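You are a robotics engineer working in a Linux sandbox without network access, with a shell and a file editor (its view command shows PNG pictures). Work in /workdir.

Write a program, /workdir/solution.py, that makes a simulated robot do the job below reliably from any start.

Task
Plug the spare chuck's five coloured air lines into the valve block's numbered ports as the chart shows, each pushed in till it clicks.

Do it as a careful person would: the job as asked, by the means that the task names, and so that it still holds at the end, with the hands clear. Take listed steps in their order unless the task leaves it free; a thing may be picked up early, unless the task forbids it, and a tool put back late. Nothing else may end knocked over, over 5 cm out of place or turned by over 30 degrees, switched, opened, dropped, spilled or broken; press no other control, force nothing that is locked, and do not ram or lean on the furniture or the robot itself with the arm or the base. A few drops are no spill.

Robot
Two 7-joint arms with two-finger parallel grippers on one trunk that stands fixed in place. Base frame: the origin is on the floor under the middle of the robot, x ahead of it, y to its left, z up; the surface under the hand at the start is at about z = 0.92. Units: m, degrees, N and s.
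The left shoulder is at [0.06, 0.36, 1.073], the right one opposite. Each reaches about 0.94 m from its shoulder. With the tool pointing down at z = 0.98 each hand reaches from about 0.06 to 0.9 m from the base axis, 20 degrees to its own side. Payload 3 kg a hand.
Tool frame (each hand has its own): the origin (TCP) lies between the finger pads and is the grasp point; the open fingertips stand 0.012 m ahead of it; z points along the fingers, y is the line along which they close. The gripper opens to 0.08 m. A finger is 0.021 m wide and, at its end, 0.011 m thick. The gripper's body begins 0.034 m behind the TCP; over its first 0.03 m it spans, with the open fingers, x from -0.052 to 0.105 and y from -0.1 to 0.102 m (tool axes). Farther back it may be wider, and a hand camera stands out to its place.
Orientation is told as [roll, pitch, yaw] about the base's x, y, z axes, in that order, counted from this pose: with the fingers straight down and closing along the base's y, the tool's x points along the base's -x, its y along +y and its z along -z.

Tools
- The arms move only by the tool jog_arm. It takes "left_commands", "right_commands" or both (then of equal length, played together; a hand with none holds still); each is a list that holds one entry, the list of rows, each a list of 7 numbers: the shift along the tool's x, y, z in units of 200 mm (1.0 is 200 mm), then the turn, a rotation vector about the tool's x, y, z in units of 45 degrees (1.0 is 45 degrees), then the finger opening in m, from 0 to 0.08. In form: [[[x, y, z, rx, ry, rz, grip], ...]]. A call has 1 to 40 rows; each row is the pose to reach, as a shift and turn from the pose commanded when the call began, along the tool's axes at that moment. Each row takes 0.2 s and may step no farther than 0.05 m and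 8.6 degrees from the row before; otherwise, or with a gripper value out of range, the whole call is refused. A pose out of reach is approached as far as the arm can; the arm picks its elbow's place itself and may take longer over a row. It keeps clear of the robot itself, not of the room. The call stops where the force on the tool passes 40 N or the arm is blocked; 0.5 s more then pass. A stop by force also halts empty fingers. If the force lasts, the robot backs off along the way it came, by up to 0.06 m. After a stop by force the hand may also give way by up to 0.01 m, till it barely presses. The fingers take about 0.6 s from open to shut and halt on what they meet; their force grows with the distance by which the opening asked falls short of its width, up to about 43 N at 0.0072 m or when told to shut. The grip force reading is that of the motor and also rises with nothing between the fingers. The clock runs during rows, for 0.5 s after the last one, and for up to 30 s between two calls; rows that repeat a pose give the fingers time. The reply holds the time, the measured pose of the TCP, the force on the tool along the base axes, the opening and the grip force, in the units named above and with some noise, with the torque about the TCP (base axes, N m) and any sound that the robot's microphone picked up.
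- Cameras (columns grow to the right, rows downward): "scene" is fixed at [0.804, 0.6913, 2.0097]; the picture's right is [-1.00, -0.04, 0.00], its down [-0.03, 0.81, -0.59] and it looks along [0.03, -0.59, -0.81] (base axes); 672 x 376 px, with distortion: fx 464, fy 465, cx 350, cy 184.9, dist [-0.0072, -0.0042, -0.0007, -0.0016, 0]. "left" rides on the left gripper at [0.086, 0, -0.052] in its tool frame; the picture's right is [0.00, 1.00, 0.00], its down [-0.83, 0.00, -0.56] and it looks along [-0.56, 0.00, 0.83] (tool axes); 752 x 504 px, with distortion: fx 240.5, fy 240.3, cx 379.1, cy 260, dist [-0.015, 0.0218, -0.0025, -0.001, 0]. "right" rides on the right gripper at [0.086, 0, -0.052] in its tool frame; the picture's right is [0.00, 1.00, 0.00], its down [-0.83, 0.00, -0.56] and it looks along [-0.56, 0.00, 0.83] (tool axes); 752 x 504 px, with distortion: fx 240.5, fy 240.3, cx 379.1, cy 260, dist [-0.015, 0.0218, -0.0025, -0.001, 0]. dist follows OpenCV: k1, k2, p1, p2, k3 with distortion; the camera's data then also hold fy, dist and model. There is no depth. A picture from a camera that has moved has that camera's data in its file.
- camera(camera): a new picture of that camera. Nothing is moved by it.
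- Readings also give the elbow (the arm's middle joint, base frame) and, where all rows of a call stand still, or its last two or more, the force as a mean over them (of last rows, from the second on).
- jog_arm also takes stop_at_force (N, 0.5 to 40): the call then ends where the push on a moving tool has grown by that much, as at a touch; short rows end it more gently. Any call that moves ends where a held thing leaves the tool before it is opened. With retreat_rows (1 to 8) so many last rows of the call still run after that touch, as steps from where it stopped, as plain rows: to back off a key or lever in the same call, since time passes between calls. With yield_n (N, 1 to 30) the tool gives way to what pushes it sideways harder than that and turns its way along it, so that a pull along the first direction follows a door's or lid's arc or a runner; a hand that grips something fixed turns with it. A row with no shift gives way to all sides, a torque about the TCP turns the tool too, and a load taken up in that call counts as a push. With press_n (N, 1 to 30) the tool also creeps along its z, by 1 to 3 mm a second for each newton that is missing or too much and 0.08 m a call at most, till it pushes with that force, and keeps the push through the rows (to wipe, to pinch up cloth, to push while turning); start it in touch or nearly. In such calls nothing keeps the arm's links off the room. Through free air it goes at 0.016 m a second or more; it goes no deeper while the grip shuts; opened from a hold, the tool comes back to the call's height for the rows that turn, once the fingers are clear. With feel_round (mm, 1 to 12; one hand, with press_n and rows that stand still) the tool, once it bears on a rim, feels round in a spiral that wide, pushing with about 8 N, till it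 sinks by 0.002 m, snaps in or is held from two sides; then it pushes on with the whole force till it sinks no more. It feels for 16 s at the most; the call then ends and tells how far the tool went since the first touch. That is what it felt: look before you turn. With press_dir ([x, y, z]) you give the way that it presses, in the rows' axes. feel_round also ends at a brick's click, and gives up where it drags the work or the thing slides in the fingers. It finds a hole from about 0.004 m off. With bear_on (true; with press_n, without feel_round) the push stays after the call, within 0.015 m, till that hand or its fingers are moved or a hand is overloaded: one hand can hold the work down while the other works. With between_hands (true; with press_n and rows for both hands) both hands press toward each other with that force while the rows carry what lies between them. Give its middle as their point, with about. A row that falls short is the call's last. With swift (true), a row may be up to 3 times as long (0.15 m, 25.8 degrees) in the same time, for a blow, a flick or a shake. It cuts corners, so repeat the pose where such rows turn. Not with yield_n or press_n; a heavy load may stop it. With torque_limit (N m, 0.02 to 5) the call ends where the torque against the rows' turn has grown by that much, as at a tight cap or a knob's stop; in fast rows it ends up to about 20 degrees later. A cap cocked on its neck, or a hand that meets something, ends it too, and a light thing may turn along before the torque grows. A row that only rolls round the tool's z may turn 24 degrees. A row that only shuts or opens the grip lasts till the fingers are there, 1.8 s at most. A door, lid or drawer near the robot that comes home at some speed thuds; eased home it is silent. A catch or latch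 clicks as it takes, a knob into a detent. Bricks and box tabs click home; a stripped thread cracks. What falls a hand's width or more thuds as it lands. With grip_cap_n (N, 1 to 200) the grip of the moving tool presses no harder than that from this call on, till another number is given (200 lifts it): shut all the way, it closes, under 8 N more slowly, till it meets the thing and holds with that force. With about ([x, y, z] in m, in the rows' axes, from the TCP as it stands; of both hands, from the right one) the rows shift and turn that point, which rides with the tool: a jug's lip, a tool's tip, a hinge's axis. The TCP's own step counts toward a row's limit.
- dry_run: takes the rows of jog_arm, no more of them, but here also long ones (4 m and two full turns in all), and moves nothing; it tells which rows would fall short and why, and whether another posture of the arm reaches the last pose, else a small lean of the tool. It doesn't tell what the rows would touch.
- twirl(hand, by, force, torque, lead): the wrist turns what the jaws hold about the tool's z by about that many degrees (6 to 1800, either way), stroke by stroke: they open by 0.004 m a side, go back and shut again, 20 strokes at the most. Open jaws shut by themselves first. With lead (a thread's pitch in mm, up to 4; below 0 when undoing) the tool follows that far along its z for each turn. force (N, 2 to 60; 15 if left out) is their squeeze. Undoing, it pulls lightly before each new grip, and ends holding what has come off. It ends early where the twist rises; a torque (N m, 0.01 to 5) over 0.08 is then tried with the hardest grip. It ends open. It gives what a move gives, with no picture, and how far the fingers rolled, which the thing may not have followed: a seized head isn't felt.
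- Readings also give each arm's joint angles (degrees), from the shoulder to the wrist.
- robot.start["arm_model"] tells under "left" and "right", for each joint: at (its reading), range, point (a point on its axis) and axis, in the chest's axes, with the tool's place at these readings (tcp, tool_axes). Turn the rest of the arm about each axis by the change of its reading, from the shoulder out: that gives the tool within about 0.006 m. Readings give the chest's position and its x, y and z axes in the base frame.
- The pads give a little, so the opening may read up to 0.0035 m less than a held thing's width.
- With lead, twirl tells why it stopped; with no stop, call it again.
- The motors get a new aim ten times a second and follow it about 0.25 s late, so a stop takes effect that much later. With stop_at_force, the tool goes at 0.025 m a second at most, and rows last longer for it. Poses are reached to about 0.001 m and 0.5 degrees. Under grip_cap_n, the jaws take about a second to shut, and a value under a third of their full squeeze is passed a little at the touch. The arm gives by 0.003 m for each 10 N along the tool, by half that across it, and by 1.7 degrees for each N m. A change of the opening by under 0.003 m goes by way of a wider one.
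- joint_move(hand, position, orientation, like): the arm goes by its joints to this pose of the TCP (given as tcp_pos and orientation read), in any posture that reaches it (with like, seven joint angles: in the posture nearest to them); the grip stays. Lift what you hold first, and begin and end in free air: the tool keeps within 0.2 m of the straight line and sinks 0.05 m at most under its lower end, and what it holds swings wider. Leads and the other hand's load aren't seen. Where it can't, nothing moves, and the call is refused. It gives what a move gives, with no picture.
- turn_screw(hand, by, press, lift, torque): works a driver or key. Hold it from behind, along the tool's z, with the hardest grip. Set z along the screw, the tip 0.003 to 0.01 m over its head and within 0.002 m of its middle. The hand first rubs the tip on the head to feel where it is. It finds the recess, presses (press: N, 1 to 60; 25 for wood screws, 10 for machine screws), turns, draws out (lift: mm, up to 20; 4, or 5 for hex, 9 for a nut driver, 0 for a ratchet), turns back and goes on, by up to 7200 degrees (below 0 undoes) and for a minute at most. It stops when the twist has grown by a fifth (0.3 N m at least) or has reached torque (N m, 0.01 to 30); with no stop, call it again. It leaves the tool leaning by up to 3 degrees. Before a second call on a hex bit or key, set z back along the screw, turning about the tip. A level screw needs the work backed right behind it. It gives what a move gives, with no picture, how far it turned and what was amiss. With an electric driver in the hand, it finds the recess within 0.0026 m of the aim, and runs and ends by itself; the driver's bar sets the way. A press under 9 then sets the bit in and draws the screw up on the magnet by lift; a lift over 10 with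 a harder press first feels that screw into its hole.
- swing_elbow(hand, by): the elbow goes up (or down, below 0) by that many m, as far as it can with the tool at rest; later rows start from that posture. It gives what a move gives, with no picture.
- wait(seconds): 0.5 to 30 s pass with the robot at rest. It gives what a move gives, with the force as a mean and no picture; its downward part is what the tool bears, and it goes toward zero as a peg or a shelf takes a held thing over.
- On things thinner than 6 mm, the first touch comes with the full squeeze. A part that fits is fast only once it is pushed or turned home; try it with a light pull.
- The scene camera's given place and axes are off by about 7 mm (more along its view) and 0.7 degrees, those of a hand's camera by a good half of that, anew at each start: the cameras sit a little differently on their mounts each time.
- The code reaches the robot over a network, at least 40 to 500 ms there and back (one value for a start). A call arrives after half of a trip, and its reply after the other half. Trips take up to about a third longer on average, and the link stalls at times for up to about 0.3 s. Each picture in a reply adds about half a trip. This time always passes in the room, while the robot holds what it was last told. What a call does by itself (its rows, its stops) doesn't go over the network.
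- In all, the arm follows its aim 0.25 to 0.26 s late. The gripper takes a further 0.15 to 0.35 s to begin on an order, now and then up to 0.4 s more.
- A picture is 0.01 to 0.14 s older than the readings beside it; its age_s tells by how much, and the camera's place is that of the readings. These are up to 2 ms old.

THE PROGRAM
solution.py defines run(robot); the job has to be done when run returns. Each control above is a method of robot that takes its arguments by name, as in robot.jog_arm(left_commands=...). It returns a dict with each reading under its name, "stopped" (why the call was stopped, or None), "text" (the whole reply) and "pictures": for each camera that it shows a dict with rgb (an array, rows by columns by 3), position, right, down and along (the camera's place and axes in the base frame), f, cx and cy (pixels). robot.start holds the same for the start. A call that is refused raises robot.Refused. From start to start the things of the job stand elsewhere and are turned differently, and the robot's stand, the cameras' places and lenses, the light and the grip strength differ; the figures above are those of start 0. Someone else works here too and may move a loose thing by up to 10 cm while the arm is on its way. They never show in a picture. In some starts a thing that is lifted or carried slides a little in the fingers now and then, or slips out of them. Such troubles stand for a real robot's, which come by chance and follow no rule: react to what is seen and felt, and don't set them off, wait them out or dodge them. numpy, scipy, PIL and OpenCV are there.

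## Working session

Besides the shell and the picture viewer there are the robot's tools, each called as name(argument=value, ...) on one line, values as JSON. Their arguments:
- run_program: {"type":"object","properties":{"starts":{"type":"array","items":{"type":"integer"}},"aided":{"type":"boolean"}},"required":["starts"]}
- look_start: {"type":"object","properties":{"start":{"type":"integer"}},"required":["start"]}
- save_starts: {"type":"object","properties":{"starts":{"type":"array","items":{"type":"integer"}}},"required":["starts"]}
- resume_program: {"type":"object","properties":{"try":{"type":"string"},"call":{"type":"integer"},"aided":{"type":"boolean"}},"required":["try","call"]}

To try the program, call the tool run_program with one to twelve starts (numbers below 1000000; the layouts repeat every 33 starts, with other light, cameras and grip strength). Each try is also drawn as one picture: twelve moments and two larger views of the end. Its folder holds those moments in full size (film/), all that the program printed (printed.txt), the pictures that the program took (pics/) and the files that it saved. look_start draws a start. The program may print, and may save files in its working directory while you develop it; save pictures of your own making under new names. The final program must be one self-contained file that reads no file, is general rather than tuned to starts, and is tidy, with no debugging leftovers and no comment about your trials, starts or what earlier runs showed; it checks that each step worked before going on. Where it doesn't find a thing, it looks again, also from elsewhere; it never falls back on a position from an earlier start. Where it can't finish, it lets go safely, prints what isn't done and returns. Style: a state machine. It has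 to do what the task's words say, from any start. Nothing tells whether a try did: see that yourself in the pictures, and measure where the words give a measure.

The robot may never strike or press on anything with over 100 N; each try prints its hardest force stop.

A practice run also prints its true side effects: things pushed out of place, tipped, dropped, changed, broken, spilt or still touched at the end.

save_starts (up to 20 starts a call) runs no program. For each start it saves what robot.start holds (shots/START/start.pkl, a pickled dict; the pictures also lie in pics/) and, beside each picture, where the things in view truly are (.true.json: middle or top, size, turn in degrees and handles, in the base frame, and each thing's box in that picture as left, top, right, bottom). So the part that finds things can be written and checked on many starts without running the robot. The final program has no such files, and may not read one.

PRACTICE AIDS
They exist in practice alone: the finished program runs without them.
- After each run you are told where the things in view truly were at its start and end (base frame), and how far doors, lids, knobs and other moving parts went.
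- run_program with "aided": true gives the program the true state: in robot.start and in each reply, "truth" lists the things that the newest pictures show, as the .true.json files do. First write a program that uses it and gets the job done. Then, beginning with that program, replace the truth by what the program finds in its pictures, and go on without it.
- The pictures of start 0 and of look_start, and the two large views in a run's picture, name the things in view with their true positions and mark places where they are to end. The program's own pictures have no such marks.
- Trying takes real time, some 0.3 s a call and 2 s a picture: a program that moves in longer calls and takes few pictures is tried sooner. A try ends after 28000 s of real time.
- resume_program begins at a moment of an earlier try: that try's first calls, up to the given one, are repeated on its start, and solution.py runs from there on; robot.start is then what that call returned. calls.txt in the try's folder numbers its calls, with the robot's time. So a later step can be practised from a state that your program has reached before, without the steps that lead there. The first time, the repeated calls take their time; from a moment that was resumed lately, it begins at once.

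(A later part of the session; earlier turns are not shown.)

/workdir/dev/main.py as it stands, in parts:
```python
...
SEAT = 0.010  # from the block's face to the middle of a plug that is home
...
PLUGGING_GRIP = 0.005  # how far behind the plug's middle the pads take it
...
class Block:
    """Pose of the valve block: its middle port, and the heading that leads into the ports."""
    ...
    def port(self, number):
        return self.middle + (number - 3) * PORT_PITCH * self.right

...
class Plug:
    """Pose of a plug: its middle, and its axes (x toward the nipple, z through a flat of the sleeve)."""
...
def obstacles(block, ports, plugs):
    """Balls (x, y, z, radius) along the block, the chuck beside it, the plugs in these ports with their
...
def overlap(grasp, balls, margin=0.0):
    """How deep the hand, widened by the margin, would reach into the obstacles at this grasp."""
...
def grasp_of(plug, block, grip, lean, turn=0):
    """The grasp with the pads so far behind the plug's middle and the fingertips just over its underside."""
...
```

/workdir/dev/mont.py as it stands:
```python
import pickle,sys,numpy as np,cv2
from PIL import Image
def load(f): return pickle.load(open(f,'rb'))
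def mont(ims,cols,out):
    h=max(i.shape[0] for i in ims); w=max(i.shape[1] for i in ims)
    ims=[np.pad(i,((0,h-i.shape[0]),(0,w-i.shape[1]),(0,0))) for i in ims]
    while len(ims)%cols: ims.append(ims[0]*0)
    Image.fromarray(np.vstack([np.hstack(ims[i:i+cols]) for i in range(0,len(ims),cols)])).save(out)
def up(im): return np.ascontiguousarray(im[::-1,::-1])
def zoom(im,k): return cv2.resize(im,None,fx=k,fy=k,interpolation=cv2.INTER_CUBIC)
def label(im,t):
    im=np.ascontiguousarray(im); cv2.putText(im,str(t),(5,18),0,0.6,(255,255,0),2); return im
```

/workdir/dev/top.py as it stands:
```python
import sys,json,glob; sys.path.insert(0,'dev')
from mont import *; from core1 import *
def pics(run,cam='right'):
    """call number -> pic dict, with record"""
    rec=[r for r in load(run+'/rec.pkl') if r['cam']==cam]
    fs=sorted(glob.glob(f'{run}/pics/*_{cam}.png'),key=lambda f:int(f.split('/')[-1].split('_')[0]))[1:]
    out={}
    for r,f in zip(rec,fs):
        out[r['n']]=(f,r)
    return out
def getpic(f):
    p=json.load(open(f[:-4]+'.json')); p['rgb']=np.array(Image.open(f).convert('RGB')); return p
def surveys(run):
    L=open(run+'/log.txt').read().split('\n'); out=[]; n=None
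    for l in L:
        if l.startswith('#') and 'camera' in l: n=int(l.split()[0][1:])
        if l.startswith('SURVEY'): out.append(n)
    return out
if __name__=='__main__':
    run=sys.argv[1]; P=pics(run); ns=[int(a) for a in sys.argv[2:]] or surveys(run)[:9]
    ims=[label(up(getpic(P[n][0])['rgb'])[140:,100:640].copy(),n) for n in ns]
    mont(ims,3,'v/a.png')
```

run_program(starts=[73,77,80,84,89,94], aided=true)

```text
start 73: the program ran to its end; ended at 246 s after 178 calls; force stops 1, the hardest at 40 N; side effects: none; picture: runs/013_start73/film.png
truly, at the start (base frame, m): yellow air line middle [0.548, -0.065, 0.923]; yellow air plug middle [0.627, -0.07, 0.927], turned -38.0 degrees; blue air line middle [0.548, -0.085, 0.923]; blue air plug middle [0.655, -0.11, 0.927], turned -46.0 degrees; white air line middle [0.558, -0.1, 0.923]; white air plug middle [0.702, -0.126, 0.927], turned -42.0 degrees; red air line middle [0.559, -0.114, 0.923]; red air plug middle [0.731, -0.151, 0.927], turned -48.0 degrees; green air line middle [0.573, -0.138, 0.923]; green air plug middle [0.786, -0.204, 0.927], turned -48.0 degrees; port chart middle [0.415, 0.134, 0.987], turned -24.0 degrees; finished parts tray middle [0.629, 0.276, 0.935], turned -45.0 degrees; nail brush middle [0.792, 0.0, 0.937], turned -45.0 degrees; finished workpiece middle [0.792, 0.141, 0.933], turned 35.0 degrees; rubber stamp middle [0.905, 0.085, 0.959], turned -45.0 degrees
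truly, at the end (base frame, m): yellow air line middle [0.597, -0.066, 0.938]; yellow air plug middle [0.707, -0.068, 0.956], turned -45.0 degrees; blue air line middle [0.57, -0.063, 0.932]; blue air plug middle [0.68, -0.041, 0.956], turned -44.0 degrees; white air line middle [0.591, -0.091, 0.931]; white air plug middle [0.761, -0.122, 0.956], turned -45.0 degrees; red air line middle [0.601, -0.114, 0.929]; red air plug middle [0.788, -0.149, 0.956], turned -45.0 degrees; green air line middle [0.537, -0.103, 0.928]; green air plug middle [0.734, -0.095, 0.956], turned -45.0 degrees; nail brush middle [0.792, 0.0, 0.937], turned -45.0 degrees; hex key middle [0.898, -0.106, 0.922], turned -35.0 degrees; sponge middle [0.948, -0.028, 0.936]; finished workpiece middle [0.792, 0.141, 0.933], turned 35.0 degrees; rubber stamp middle [0.905, 0.085, 0.959], turned -45.0 degrees; air supply valve middle [1.058, -0.131, 0.982], turned to 90.0 degrees (shut 0.0, open 90.0)
truly, parts that move: air supply valve turns from 0 (shut) to 90 (open) degrees: 90 at the start, 90 to 90 on the way, 90 at the end; chuck valve turns from 0 (shut) to 90 (open) degrees: 0 at the start, 0 to 0 on the way, 0 at the end
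Done: blue in port 1, yellow in port 2, green in port 3, white in port 4, red in port 5

start 77: the program ran to its end; ended at 369 s after 223 calls; force stops 0; side effects: none; picture: runs/013_start77/film.png
truly, at the start (base frame, m): yellow air line middle [0.561, 0.01, 0.923]; yellow air plug middle [0.652, 0.014, 0.927], turned -41.0 degrees; blue air line middle [0.558, -0.011, 0.923]; blue air plug middle [0.676, -0.029, 0.927], turned -45.0 degrees; white air line middle [0.551, -0.031, 0.923]; white air plug middle [0.688, -0.074, 0.927], turned -52.0 degrees; red air line middle [0.56, -0.046, 0.923]; red air plug middle [0.732, -0.086, 0.927], turned -42.0 degrees; green air line middle [0.574, -0.068, 0.923]; green air plug middle [0.783, -0.126, 0.927], turned -40.0 degrees; port chart middle [0.449, 0.253, 0.987], turned -50.0 degrees; finished parts tray middle [0.629, 0.347, 0.935], turned -45.0 degrees; nail brush middle [0.792, 0.071, 0.937], turned -45.0 degrees; finished workpiece middle [0.792, 0.212, 0.933], turned 35.0 degrees
truly, at the end (base frame, m): yellow air line middle [0.597, 0.005, 0.936]; yellow air plug middle [0.707, 0.002, 0.956], turned -44.0 degrees; blue air line middle [0.572, 0.006, 0.93]; blue air plug middle [0.68, 0.03, 0.955], turned -45.0 degrees; white air line middle [0.594, -0.021, 0.931]; white air plug middle [0.761, -0.051, 0.956], turned -45.0 degrees; red air line middle [0.597, -0.042, 0.929]; red air plug middle [0.788, -0.078, 0.956], turned -45.0 degrees; green air line middle [0.536, -0.033, 0.929]; green air plug middle [0.734, -0.024, 0.956], turned -45.0 degrees; nail brush middle [0.792, 0.071, 0.937], turned -45.0 degrees; hex key middle [0.898, -0.035, 0.922], turned -35.0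 degrees; sponge middle [0.948, 0.043, 0.936]; finished workpiece middle [0.792, 0.212, 0.933], turned 35.0 degrees; rubber stamp middle [0.905, 0.156, 0.959], turned -45.0 degrees; port chart middle [0.449, 0.253, 0.987], turned -50.0 degrees
truly, parts that move: air supply valve turns from 0 (shut) to 90 (open) degrees: 90 at the start, 90 to 90 on the way, 90 at the end; chuck valve turns from 0 (shut) to 90 (open) degrees: 0 at the start, 0 to 0 on the way, 0 at the end
Done: blue in port 1, yellow in port 2, green in port 3, white in port 4, red in port 5

start 80: the program ran to its end; ended at 380 s after 244 calls; force stops 0; side effects: none; picture: runs/013_start80/film.png
truly, at the start (base frame, m): yellow air line middle [0.51, 0.047, 0.923]; yellow air plug middle [0.591, 0.049, 0.927], turned -46.0 degrees; blue air line middle [0.52, 0.029, 0.923]; blue air plug middle [0.638, 0.02, 0.927], turned -40.0 degrees; white air line middle [0.523, 0.006, 0.923]; white air plug middle [0.667, -0.027, 0.927], turned -45.0 degrees; red air line middle [0.519, -0.011, 0.923]; red air plug middle [0.688, -0.058, 0.927], turned -51.0 degrees; green air line middle [0.524, -0.027, 0.923]; green air plug middle [0.72, -0.08, 0.927], turned -44.0 degrees; port chart middle [0.396, 0.263, 0.987], turned -51.0 degrees; finished parts tray middle [0.594, 0.382, 0.935], turned -45.0 degrees; finished workpiece middle [0.757, 0.248, 0.933], turned 35.0 degrees; nail brush middle [0.757, 0.106, 0.937], turned -45.0 degrees; hex key middle [0.863, 0.0, 0.922], turned -35.0 degrees
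truly, at the end (base frame, m): yellow air line middle [0.563, 0.039, 0.938]; yellow air plug middle [0.671, 0.038, 0.956], turned -45.0 degrees; blue air line middle [0.534, 0.042, 0.931]; blue air plug middle [0.645, 0.065, 0.956], turned -45.0 degrees; white air line middle [0.555, 0.015, 0.931]; white air plug middle [0.725, -0.015, 0.956], turned -45.0 degrees; red air line middle [0.566, -0.006, 0.932]; red air plug middle [0.752, -0.042, 0.956], turned -45.0 degrees; green air line middle [0.507, 0.004, 0.929]; green air plug middle [0.699, 0.011, 0.956], turned -45.0 degrees; nail brush middle [0.757, 0.106, 0.937], turned -45.0 degrees; hex key middle [0.863, 0.0, 0.922], turned -35.0 degrees; sponge middle [0.912, 0.078, 0.936]; finished workpiece middle [0.757, 0.248, 0.933], turned 35.0 degrees; rubber stamp middle [0.87, 0.191, 0.959], turned -45.0 degrees; port chart middle [0.396, 0.263, 0.987], turned -51.0 degrees
truly, parts that move: air supply valve turns from 0 (shut) to 90 (open) degrees: 90 at the start, 90 to 90 on the way, 90 at the end; chuck valve turns from 0 (shut) to 90 (open) degrees: 0 at the start, 0 to 0 on the way, 0 at the end
Done: blue in port 1, yellow in port 2, green in port 3, white in port 4, red in port 5

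start 84: the program ran to its end; ended at 362 s after 210 calls; force stops 1, the hardest at 40 N; side effects: none; picture: runs/013_start84/film.png
truly, at the start (base frame, m): yellow air line middle [0.517, -0.106, 0.923]; yellow air plug middle [0.598, -0.124, 0.927], turned -39.0 degrees; blue air line middle [0.521, -0.121, 0.923]; blue air plug middle [0.638, -0.143, 0.927], turned -43.0 degrees; white air line middle [0.525, -0.133, 0.923]; white air plug middle [0.673, -0.162, 0.927], turned -46.0 degrees; red air line middle [0.528, -0.146, 0.923]; red air plug middle [0.707, -0.18, 0.927], turned -48.0 degrees; green air line middle [0.535, -0.172, 0.923]; green air plug middle [0.737, -0.236, 0.927], turned -42.0 degrees; port chart middle [0.384, 0.095, 0.987], turned -73.0 degrees; finished parts tray middle [0.594, 0.241, 0.935], turned -45.0 degrees
truly, at the end (base frame, m): yellow air line middle [0.562, -0.099, 0.936]; yellow air plug middle [0.672, -0.103, 0.956], turned -45.0 degrees; blue air line middle [0.535, -0.101, 0.931]; blue air plug middle [0.644, -0.078, 0.956], turned -44.0 degrees; white air line middle [0.556, -0.128, 0.931]; white air plug middle [0.725, -0.157, 0.956], turned -45.0 degrees; red air line middle [0.563, -0.148, 0.929]; red air plug middle [0.752, -0.184, 0.956], turned -45.0 degrees; green air line middle [0.503, -0.135, 0.929]; green air plug middle [0.699, -0.13, 0.956], turned -44.0 degrees; nail brush middle [0.757, -0.035, 0.937], turned -45.0 degrees; hex key middle [0.863, -0.141, 0.922], turned -35.0 degrees; sponge middle [0.912, -0.063, 0.936]; finished workpiece middle [0.757, 0.106, 0.933], turned 35.0 degrees; rubber stamp middle [0.87, 0.05, 0.959], turned -45.0 degrees; air supply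 valve middle [1.023, -0.166, 0.982], turned to 90.0 degrees (shut 0.0, open 90.0)
truly, parts that move: air supply valve turns from 0 (shut) to 90 (open) degrees: 90 at the start, 90 to 90 on the way, 90 at the end; chuck valve turns from 0 (shut) to 90 (open) degrees: 0 at the start, 0 to 0 on the way, 0 at the end
Done: blue in port 1, yellow in port 2, green in port 3, white in port 4, red in port 5

start 89: the program ran to its end; ended at 352 s after 209 calls; force stops 0; side effects: none; picture: runs/013_start89/film.png
truly, at the start (base frame, m): yellow air line middle [0.398, -0.272, 0.923]; yellow air plug middle [0.462, -0.331, 0.927], turned -94.0 degrees; blue air line middle [0.383, -0.292, 0.923]; blue air plug middle [0.455, -0.38, 0.927], turned -93.0 degrees; white air line middle [0.375, -0.316, 0.923]; white air plug middle [0.457, -0.437, 0.927], turned -85.0 degrees; red air line middle [0.368, -0.326, 0.923]; red air plug middle [0.469, -0.474, 0.927], turned -94.0 degrees; green air line middle [0.355, -0.346, 0.923]; green air plug middle [0.454, -0.535, 0.927], turned -90.0 degrees; port chart middle [0.417, -0.057, 0.987], turned -128.0 degrees; nail brush middle [0.61, -0.41, 0.937], turned -90.0 degrees; hex key middle [0.61, -0.56, 0.922], turned -80.0 degrees; finished parts tray middle [0.69, -0.1, 0.935], turned -90.0 degrees
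truly, at the end (base frame, m): yellow air line middle [0.425, -0.319, 0.937]; yellow air plug middle [0.501, -0.398, 0.956], turned -91.0 degrees; blue air line middle [0.408, -0.299, 0.931]; blue air plug middle [0.502, -0.36, 0.956], turned -90.0 degrees; white air line middle [0.404, -0.333, 0.931]; white air plug middle [0.502, -0.474, 0.956], turned -90.0 degrees; red air line middle [0.394, -0.355, 0.929]; red air plug middle [0.502, -0.512, 0.956], turned -90.0 degrees; green air line middle [0.36, -0.302, 0.929]; green air plug middle [0.502, -0.436, 0.956], turned -90.0 degrees; nail brush middle [0.61, -0.41, 0.937], turned -90.0 degrees; hex key middle [0.61, -0.56, 0.922], turned -80.0 degrees; sponge middle [0.7, -0.54, 0.936]; finished workpiece middle [0.71, -0.31, 0.933], turned -10.0 degrees; rubber stamp middle [0.75, -0.43, 0.959], turned -90.0 degrees; air supply valve middle [0.706, -0.691, 0.982], turned to 90.0 degrees (shut 0.0, open 90.0)
truly, parts that move: air supply valve turns from 0 (shut) to 90 (open) degrees: 90 at the start, 90 to 90 on the way, 90 at the end; chuck valve turns from 0 (shut) to 90 (open) degrees: 0 at the start, 0 to 0 on the way, 0 at the end
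Done: blue in port 1, yellow in port 2, green in port 3, white in port 4, red in port 5

start 94: the program ran to its end; ended at 342 s after 213 calls; force stops 0; side effects: none; picture: runs/013_start94/film.png
truly, at the start (base frame, m): yellow air line middle [0.395, -0.279, 0.923]; yellow air plug middle [0.454, -0.334, 0.927], turned -90.0 degrees; blue air line middle [0.386, -0.301, 0.923]; blue air plug middle [0.457, -0.399, 0.927], turned -86.0 degrees; white air line middle [0.369, -0.314, 0.923]; white air plug middle [0.44, -0.439, 0.927], turned -91.0 degrees; red air line middle [0.363, -0.327, 0.923]; red air plug middle [0.456, -0.478, 0.927], turned -91.0 degrees; green air line middle [0.354, -0.34, 0.923]; green air plug middle [0.458, -0.521, 0.927], turned -95.0 degrees; port chart middle [0.496, -0.038, 0.987], turned -108.0 degrees; finished parts tray middle [0.69, -0.1, 0.935], turned -90.0 degrees; nail brush middle [0.61, -0.41, 0.937], turned -90.0 degrees; hex key middle [0.61, -0.56, 0.922], turned -80.0 degrees
truly, at the end (base frame, m): yellow air line middle [0.426, -0.321, 0.938]; yellow air plug middle [0.502, -0.398, 0.956], turned -90.0 degrees; blue air line middle [0.407, -0.299, 0.932]; blue air plug middle [0.502, -0.36, 0.956], turned -90.0 degrees; white air line middle [0.404, -0.333, 0.931]; white air plug middle [0.502, -0.474, 0.956], turned -90.0 degrees; red air line middle [0.393, -0.353, 0.93]; red air plug middle [0.501, -0.512, 0.956], turned -90.0 degrees; green air line middle [0.362, -0.307, 0.929]; green air plug middle [0.502, -0.436, 0.956], turned -90.0 degrees; nail brush middle [0.61, -0.41, 0.937], turned -90.0 degrees; hex key middle [0.61, -0.56, 0.922], turned -80.0 degrees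; sponge middle [0.7, -0.54, 0.936]; finished workpiece middle [0.71, -0.31, 0.933], turned -10.0 degrees; rubber stamp middle [0.75, -0.43, 0.959], turned -90.0 degrees; air supply valve middle [0.706, -0.691, 0.982], turned to 90.0 degrees (shut 0.0, open 90.0)
truly, parts that move: air supply valve turns from 0 (shut) to 90 (open) degrees: 90 at the start, 90 to 90 on the way, 90 at the end; chuck valve turns from 0 (shut) to 90 (open) degrees: 0 at the start, 0 to 0 on the way, 0 at the end
Done: blue in port 1, yellow in port 2, green in port 3, white in port 4, red in port 5
```

```bash
cd /workdir; python dev/sum.py runs/013*; for r in 73 84; do grep -n -B7 -A4 "40 N\|passed" runs/013_start$r/log.txt | cut -c1-260 | head -30; echo; done; grep -h -A14 "FAULT drop" runs/013*/log.txt | grep -E "FAULT|SURVEY" | cut -c1-200
```

```text
013_start73 Y>-0.18 [drop] !stop@lay_down#34 B [drop] !put_back B Y R [drop] !put_back R [slide] W G | Done
013_start77 Y>-0.18 B [drop] !put_back rear26 Y>1.86 [drop] rear26 Y>1.91 B [drop] !put_back B Y G>6.21 R W [slide] G | Done
013_start80 Y>-0.18 B Y G>6.21 R [slide] W [drop] !put_back W>3.18 !stop@lay_down#130 W !put_back W>3.18 W [drop] !put_back W [drop] !put_back rear26 W>3.39 W G | Done
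013_start84 Y>-0.18 [drop] !stop@lay_down#34 B [slide] Y [drop] !stop@carry#72 !put_back Y [drop] !put_back rear26 Y>-0.18 Y [slide] G>6.21 R W G | Done
013_start89 Y>-0.18 B Y G>6.16 R W [drop] !put_back W [drop] !put_back W [drop] !put_back W G | Done
013_start94 Y>-0.18 [drop] Y>-0.18 [drop] B [drop] !put_back B Y [slide] !put_back Y>-0.18 Y G>6.16 R [slide] W G | Done
45-#31 t43.7 jog_ r [0.6241, -0.0749, 0.9423] [0.1, -7.0, 52.1] F [-1.2, -0.4, -0.8] T [-0.03, 0.03, -0.01] gap 0.0148 31.9 j4 113.2  {'stop_at_force': 15}
46-      moved yellow air plug [0.628, -0.07, 0.927] -> [0.628, -0.07, 0.935] -38.0 90
47-NOTE FAULT drop yellow leg 2 6 8
48-#32 t45.5 jog_ r [0.607, -0.0589, 0.9427] [0.1, -7.0, 45.4] F [0.5, -0.1, -0.9] T [-0.01, -0.01, 0.02] gap 0.0148 32.0 j4 115.3  {'stop_at_force': 15}
49-      moved yellow air plug [0.628, -0.07, 0.935] -> [0.611, -0.054, 0.935] -45.0 90
50-#33 t46.9 jog_ r [0.607, -0.0589, 0.9428] [0.2, -7.0, 45.3] F [0.5, -0.3, 0.6] T [0.0, 0.02, 0.01] gap 0.0175 0.1 j4 115.3  
51-      moved yellow air plug [0.611, -0.054, 0.935] -> [0.609, -0.055, 0.927] -27.0 90
52:#34 t48.0 jog_ r [0.6066, -0.0585, 0.947] [0.1, -7.0, 45.3] F [-1.0, 0.1, 1.4] T [-0.03, 0.03, -0.02] gap 0.0 25.0 j4 115.2 ['stopped in row 1 (right hand): the force on the tool passed its limit at 40 N (the readings are from after the'] 
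53-      moved yellow air plug [0.609, -0.055, 0.927] -> [0.613, -0.055, 0.927] -28.0 90
54-STATE withdraw yellow  hold [ 6.1  0.  -7.4] p0.0 r0.0
55-#35 t49.2 jog_ r [0.6072, -0.0585, 0.9459] [0.2, -7.0, 45.3] F [-0.2, 0.2, -0.3] T [-0.02, 0.03, -0.03] gap 0.022 0.1 j4 115.1  
56-#36 t50.9 jog_ r [0.604, -0.0617, 1.0095] [0.2, -7.0, 45.3] F [0.1, 0.0, 0.4] T [0.02, 0.05, 0.03] gap 0.022 0.0 j4 113.3  

116-#69 t117.5 jog_ r [0.5719, -0.0977, 0.9349] [0.0, -6.9, 71.5] F [0.5, -0.7, 0.8] T [0.01, -0.01, 0.01] gap 0.0148 25.9 j4 124.9  
117-STATE carry yellow  hold [ 7.   0.  -7.6] p0.0 r0.0
118-NOTE FAULT drop yellow leg 1 1 13
119-#70 t118.6 jog_ r [0.5719, -0.0979, 0.9399] [0.0, -6.9, 71.5] F [1.0, -0.9, -0.1] T [0.0, -0.01, -0.03] gap 0.0148 26.6 j4 124.7  {'stop_at_force': 15}
120-      moved yellow air plug [0.575, -0.089, 0.927] -> [0.575, -0.09, 0.932] -18.0 91
121-#71 t120.4 jog_ r [0.572, -0.0978, 0.9401] [0.0, -6.9, 71.5] F [-0.1, -1.3, 0.2] T [0.0, 0.0, 0.02] gap 0.0181 0.1 j4 124.7  
122-      moved yellow air plug [0.575, -0.09, 0.932] -> [0.574, -0.093, 0.927] -15.0 90
123:#72 t121.8 jog_ r [0.5721, -0.0975, 0.947] [-0.2, -6.8, 71.6] F [-0.7, 0.3, 1.4] T [-0.03, 0.0, -0.01] gap 0.0001 20.5 j4 124.5 ['stopped in row 2 (right hand): the force on the tool passed its limit at 40 N (the readings are from after the'] 
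124-STATE put_back yellow  hold [ 7.   0.  -7.6] p0.0 r0.0
125-STATE withdraw yellow  hold [ 7.   0.  -7.6] p0.0 r0.0
126-#73 t123.3 jog_ r [0.5721, -0.0974, 0.946] [-0.2, -6.9, 71.6] F [-0.8, 0.3, -0.1] T [-0.01, -0.01, 0.02] gap 0.0223 0.0 j4 124.6  
127-#74 t125.4 jog_ r [0.5683, -0.0997, 1.0107] [-0.2, -6.9, 71.6] F [-0.3, -1.2, 0.3] T [0.03, 0.04, 0.03] gap 0.0223 0.0 j4 122.5  

NOTE FAULT drop yellow leg 2 6 8
NOTE FAULT drop blue leg 2 1 13
SURVEY R(3.99,52,7.0 y-4 p0) Y(0.05,68,7.0 y16 p0) G(6.00,51,7.0 y-4 p0) B(1.90,77,7.0 y-3 p0) W(3.00,55,7.0 y3 p0) seated []
NOTE FAULT drop red leg 2 2 11
NOTE FAULT drop blue leg 2 8 11
NOTE FAULT drop yellow leg 1 2 7
SURVEY R(4.12,55,7.0 y3 p0) Y(-0.04,58,7.0 y19 p0) G(5.80,48,7.0 y3 p0) B(0.49,47,7.0 y31 p0) W(3.07,77,7.7 y-8 p3) seated []
NOTE FAULT drop blue leg 2 3 8
NOTE FAULT drop white leg 2 8 11
NOTE FAULT drop white leg 2 9 9
NOTE FAULT drop white leg 1 4 7
NOTE FAULT drop yellow leg 2 12 12
NOTE FAULT drop yellow leg 1 1 13
NOTE FAULT drop yellow leg 1 3 12
NOTE FAULT drop white leg 2 7 12
NOTE FAULT drop white leg 2 1 6
SURVEY G(6.16,61,7.0 y-6 p0) W(3.54,42,7.6 y-1 p3) seated ['blue', 'red', 'yellow']
NOTE FAULT drop white leg 2 4 7
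NOTE FAULT drop yellow leg 2 2 6
SURVEY R(4.11,56,7.0 y-2 p0) Y(0.22,58,7.0 y3 p0) G(5.24,55,7.0 y-6 p0) B(2.03,55,7.0 y4 p0) W(3.09,72,7.0 y-2 p0) seated []
NOTE FAULT drop yellow leg 2 5 6
NOTE FAULT drop blue leg 2 8 12
```

```bash
cd /workdir; dev/lg runs/013_start77 200 | grep -E "SURVEY|approach|grasp|FAULT" | sed -n 5,24p; echo; dev/lg runs/013_start80 200 | grep -vE "STATE (choose|survey|take|try_pull|withdraw)" | sed -n '/FAULT drop/,$p' | head -40;  echo; dev/lg runs/013_start94 200 | grep -A2 "FAULT slide"; python dev/top.py runs/013_start77
```

```text
STATE approach blue  
NOTE grasp grip 0.005 turn 0 lean 7 overlap 0.0 0.0 (1.98,56,7.0 y-7 p0) err [ 0.3 -0.9 -0.5] [ 0.6696 -0.0335  0.9342]
NOTE FAULT drop blue leg 2 8 11
SURVEY R(4.13,56,7.0 y2 p0) Y(-0.15,60,7.0 y20 p0) G(5.80,48,7.0 y3 p0) B(0.50,47,7.0 y31 p0) W(3.07,78,7.9 y-8 p4) seated []
STATE approach yellow  
NOTE grasp grip 0.026 turn 5 lean 7 overlap 0.0 0.0 (-0.15,60,7.0 y20 p0) err [-0.3 -1.9 -0.5] [ 0.6024 -0.0004  0.9342]
NOTE FAULT drop yellow leg 1 2 7
SURVEY R(4.12,55,7.0 y3 p0) Y(-0.04,58,7.0 y19 p0) G(5.80,48,7.0 y3 p0) B(0.49,47,7.0 y31 p0) W(3.07,77,7.7 y-8 p3) seated []
STATE approach yellow  
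NOTE grasp grip 0.026 turn -10 lean 7 overlap 0.0 1.1 (-0.04,58,7.0 y18 p0) err [-0.5 -1.4 -0.5] [ 0.6064 -0.0014  0.9342]
SURVEY R(4.13,55,7.0 y3 p0) Y(2.11,55,7.0 y-23 p0) G(5.80,48,7.0 y3 p0) B(0.50,47,7.0 y31 p0) W(3.07,77,7.9 y-8 p4) seated []
STATE approach blue  
NOTE grasp grip 0.005 turn -15 lean 13 overlap 0.0 0.0 (0.50,47,7.0 y31 p0) err [-0.4 -1.  -0.5] [0.6385 0.0094 0.935 ]
NOTE FAULT drop blue leg 2 3 8
SURVEY R(4.12,55,7.0 y3 p0) Y(1.88,61,7.0 y-23 p0) G(5.80,48,7.0 y3 p0) B(0.69,42,7.0 y16 p0) W(3.07,77,7.9 y-8 p4) seated []
STATE approach blue  
NOTE grasp grip 0.005 turn -5 lean 9 overlap 0.0 0.0 (0.69,42,7.0 y16 p0) err [ 0.3 -1.6 -0.5] [0.6462 0.009  0.9345]
SURVEY R(4.13,55,7.0 y3 p0) Y(1.82,64,7.0 y-22 p0) G(5.80,48,7.0 y3 p0) W(3.07,77,7.8 y-8 p4) seated ['blue']
STATE approach yellow  
NOTE grasp grip 0.005 turn 0 lean -3 overlap 0.6 3.6 (1.82,64,7.0 y-22 p0) err [-0.5 -1.1 -0.5] [ 0.6602 -0.0329  0.9335]

NOTE FAULT drop white leg 2 8 11
STATE put_back white  hold [ 6.7  0.  -7.7] p0.0 r0.0
STATE lay_down white spot (3.18,60,7.0 y0 p0) hold [ 6.7  0.  -7.7] p0.0 r0.0
#130 t204.2 jog_ r [0.6636, -0.033, 0.9412] [0.0, -7.0, 45.2] F [0.6, 0.4, 0.4] T [-0.03, 0.03, 0.01] gap 0.0129 33.2 j4 100.1 ['STOP 7 
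SURVEY G(6.14,61,7.0 y-12 p0) W(3.16,57,7.0 y6 p0) seated ['blue', 'red', 'yellow']
STATE approach white  
NOTE fit 1 d [ 0.4  0.5 -0.1] tip d [0.6 0.4 0.1] p 0.3 r -2.0 expl 0.44
NOTE grasp grip 0.005 turn 0 lean 7 overlap 0.0 0.0 (3.16,57,7.0 y5 p0) err [-0.5 -1.1  0.1] [ 0.6658 -0.0307  0.9348]
STATE carry white  hold [ 5.7 -0.  -7.8] p0.0 r0.0
STATE line_up white  hold [ 5.7 -0.  -7.8] p0.0 r0.0
NOTE fit 1 d [ 3.   4.  -2.4] tip d [2.8 3.6 1.6] p 10.1 r -0.7 expl 0.44
STATE put_back white  hold [ 5.7 -0.  -7.8] p0.0 r0.0
STATE lay_down white spot (3.18,60,7.0 y0 p0) hold [ 5.7 -0.  -7.8] p0.0 r0.0
SURVEY G(6.15,61,7.0 y-12 p0) W(3.19,38,7.0 y5 p0) seated ['blue', 'red', 'yellow']
STATE approach white  
NOTE fit 1 d [0.1 0.5 0.1] tip d [-0.   0.6  0.5] p 0.9 r -2.1 expl 0.48
NOTE grasp grip 0.005 turn 0 lean 7 overlap 0.0 0.0 (3.19,38,7.0 y5 p0) err [-0.6 -0.6  0.1] [ 0.6797 -0.0182  0.9348]
STATE carry white  hold [ 6.5  0.  -8.1] p0.0 r0.0
NOTE FAULT drop white leg 2 9 9
STATE put_back white  hold [ 6.5  0.  -8.1] p0.0 r0.0
SURVEY G(6.15,61,7.0 y-12 p0) W(3.05,26,7.0 y7 p0) seated ['blue', 'red', 'yellow']
STATE approach white  
NOTE fit 1 d [-0.1 -0.   0.3] tip d [ 0.  -0.1  0.8] p 1.3 r -1.9 expl 0.41
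NOTE grasp grip 0.005 turn 0 lean 15 overlap 0.3 3.3 (3.05,27,7.0 y7 p0) err [-0.3 -0.7  0.1] [ 0.6832 -0.0076  0.9359]
STATE carry white  hold [ 7.4 -0.  -8.7] p0.0 r0.0
NOTE FAULT drop white leg 1 4 7
STATE put_back white  hold [ 7.4 -0.  -8.7] p0.0 r0.0
SURVEY G(6.16,61,7.0 y-12 p0) W(2.79,23,7.0 y12 p0) seated ['blue', 'red', 'yellow']
STATE approach white  
NOTE fit 1 d [-0.2  0.2  0.4] tip d [-0.4  0.3  0.3] p -0.0 r -2.1 expl 0.36
NOTE grasp grip 0.026 turn 0 lean 9 overlap 0.0 0.2 (2.78,24,7.0 y13 p0) err [-0.1 -0.3  0.1] [ 0.6683 -0.0154  0.9351]
STATE lay_down white spot (3.39,52,7.0 y0 p0) hold [27.7 -0.  -7.7] p0.0 r0.0
SURVEY G(6.14,61,7.0 y-12 p0) W(3.39,53,7.0 y-1 p0) seated ['blue', 'red', 'yellow']
STATE approach white  
NOTE fit 1 d [ 0.5  0.9 -0.1] tip d [0.4 1.  0.3] p 0.8 r -2.1 expl 0.43
NOTE grasp grip 0.005 turn 0 lean 7 overlap 0.0 0.0 (3.39,52,7.0 y-1 p0) err [-1.3  0.   0.1] [ 0.6744 -0.0331  0.9348]
STATE carry white  hold [ 6.7 -0.  -7.9] p0.0 r0.0
STATE line_up white  hold [ 6.7 -0.  -7.9] p0.0 r0.0
NOTE fit 1 d [ 0.9  1.6 -0.3] tip d [0.8 1.5 1.7] p 5.2 r 0.7 expl 0.40
STATE push white  hold [ 6.7 -0.  -7.9] p0.0 r0.0

NOTE FAULT slide [-3.3  0.  -2.8  0.   7.1  0. ]
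STATE line_up yellow  hold [  2.7   0.  -10.6] p7.1 r0.0
NOTE fit 1 d [ 7.7  0.3 -4. ] tip d [ 7.  -1.  -0.7] p 15.5 r 9.5 expl 0.03
--
NOTE FAULT slide [-1.3  0.  -1.3  0.   0.2  0. ]
STATE line_up red  hold [ 5.  0. -9.] p0.2 r0.0
NOTE fit 1 d [1.8 0.4 1.5] tip d [1.8 0.5 2.1] p 1.7 r 0.3 expl 0.37
```

View /workdir/v/a.png

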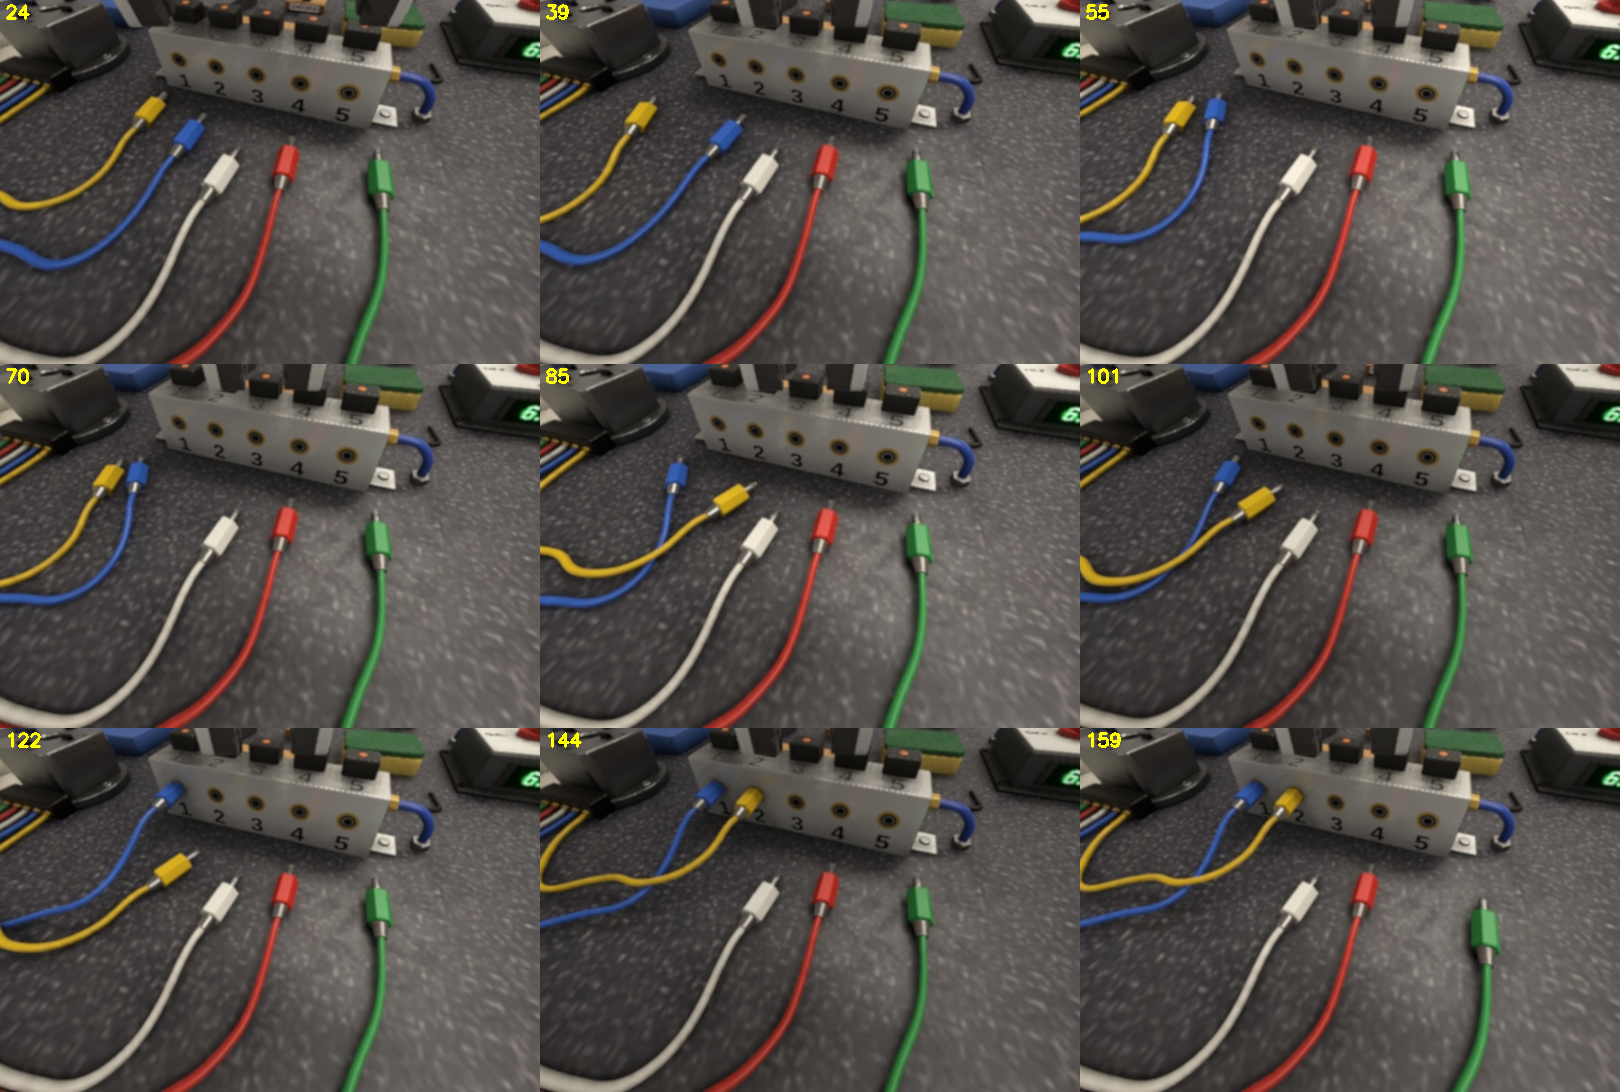

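```bash
cd /workdir; python - <<'EOF'
import sys; sys.path.insert(0,'dev')
from main import *
b=Block([0.5,-0.4,0.956],0)
for n in (1,3):
  p=Plug(b.port(n)-SEAT*b.ahead,0)
  for ports in ([],[2,4]):
    balls=obstacles(b,ports,[])
    print(n,ports,[(l,round(1000*overlap(grasp_of(p,b,PLUGGING_GRIP,l),balls),1),round(1000*overlap(grasp_of(p,b,PLUGGING_GRIP,l),balls,0.002),1)) for l in range(-15,24,4)])
EOF
python dev/t16.py runs/013_start80 | tail -4; grep -h "NOTE grasp" runs/01[123]*/log.txt | awk '{print $8}' | sort -n | uniq -c | tr '\n' ';'
```

```text
1 [] [(-15, np.float64(8.1), np.float64(8.8)), (-11, np.float64(4.7), np.float64(6.7)), (-7, np.float64(1.4), np.float64(3.4)), (-3, 0.0, np.float64(0.8)), (1, 0.0, 0.0), (5, 0.0, 0.0), (9, 0.0, 0.0), (13, 0.0, np.float64(0.1)), (17, 0.0, 0.0), (21, 0.0, 0.0)]
1 [2, 4] [(-15, np.float64(8.1), np.float64(8.8)), (-11, np.float64(4.7), np.float64(6.7)), (-7, np.float64(1.4), np.float64(3.4)), (-3, 0.0, np.float64(0.8)), (1, 0.0, 0.0), (5, 0.0, 0.0), (9, 0.0, 0.0), (13, 0.0, np.float64(0.1)), (17, 0.0, 0.0), (21, 0.0, 0.0)]
3 [] [(-15, np.float64(8.1), np.float64(8.8)), (-11, np.float64(4.7), np.float64(6.7)), (-7, np.float64(1.4), np.float64(3.4)), (-3, 0.0, np.float64(0.8)), (1, 0.0, 0.0), (5, 0.0, 0.0), (9, 0.0, 0.0), (13, 0.0, np.float64(0.1)), (17, 0.0, 0.0), (21, 0.0, 0.0)]
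3 [2, 4] [(-15, np.float64(8.1), np.float64(8.8)), (-11, np.float64(4.7), np.float64(6.7)), (-7, np.float64(1.4), np.float64(3.4)), (-3, 0.0, np.float64(0.8)), (1, 0.0, 0.0), (5, 0.0, 0.0), (9, 0.0, 0.0), (13, 0.0, np.float64(0.1)), (17, 0.0, 0.0), (21, 0.0, 0.0)]
runs/013_start80 106 red [1.3 0.9 1.7] 90 0.0
runs/013_start80 146 white [ 0.4  1.  -0.5] 90 -0.2
runs/013_start80 211 white [ 0.4  0.3 -0.6] 91 0.8
runs/013_start80 232 green [ 0.1  0.8 -0.1] 91 -0.3
      1 -3;      3 3;      2 5;    166 7;      8 9;      3 11;      1 13;      2 15;
```

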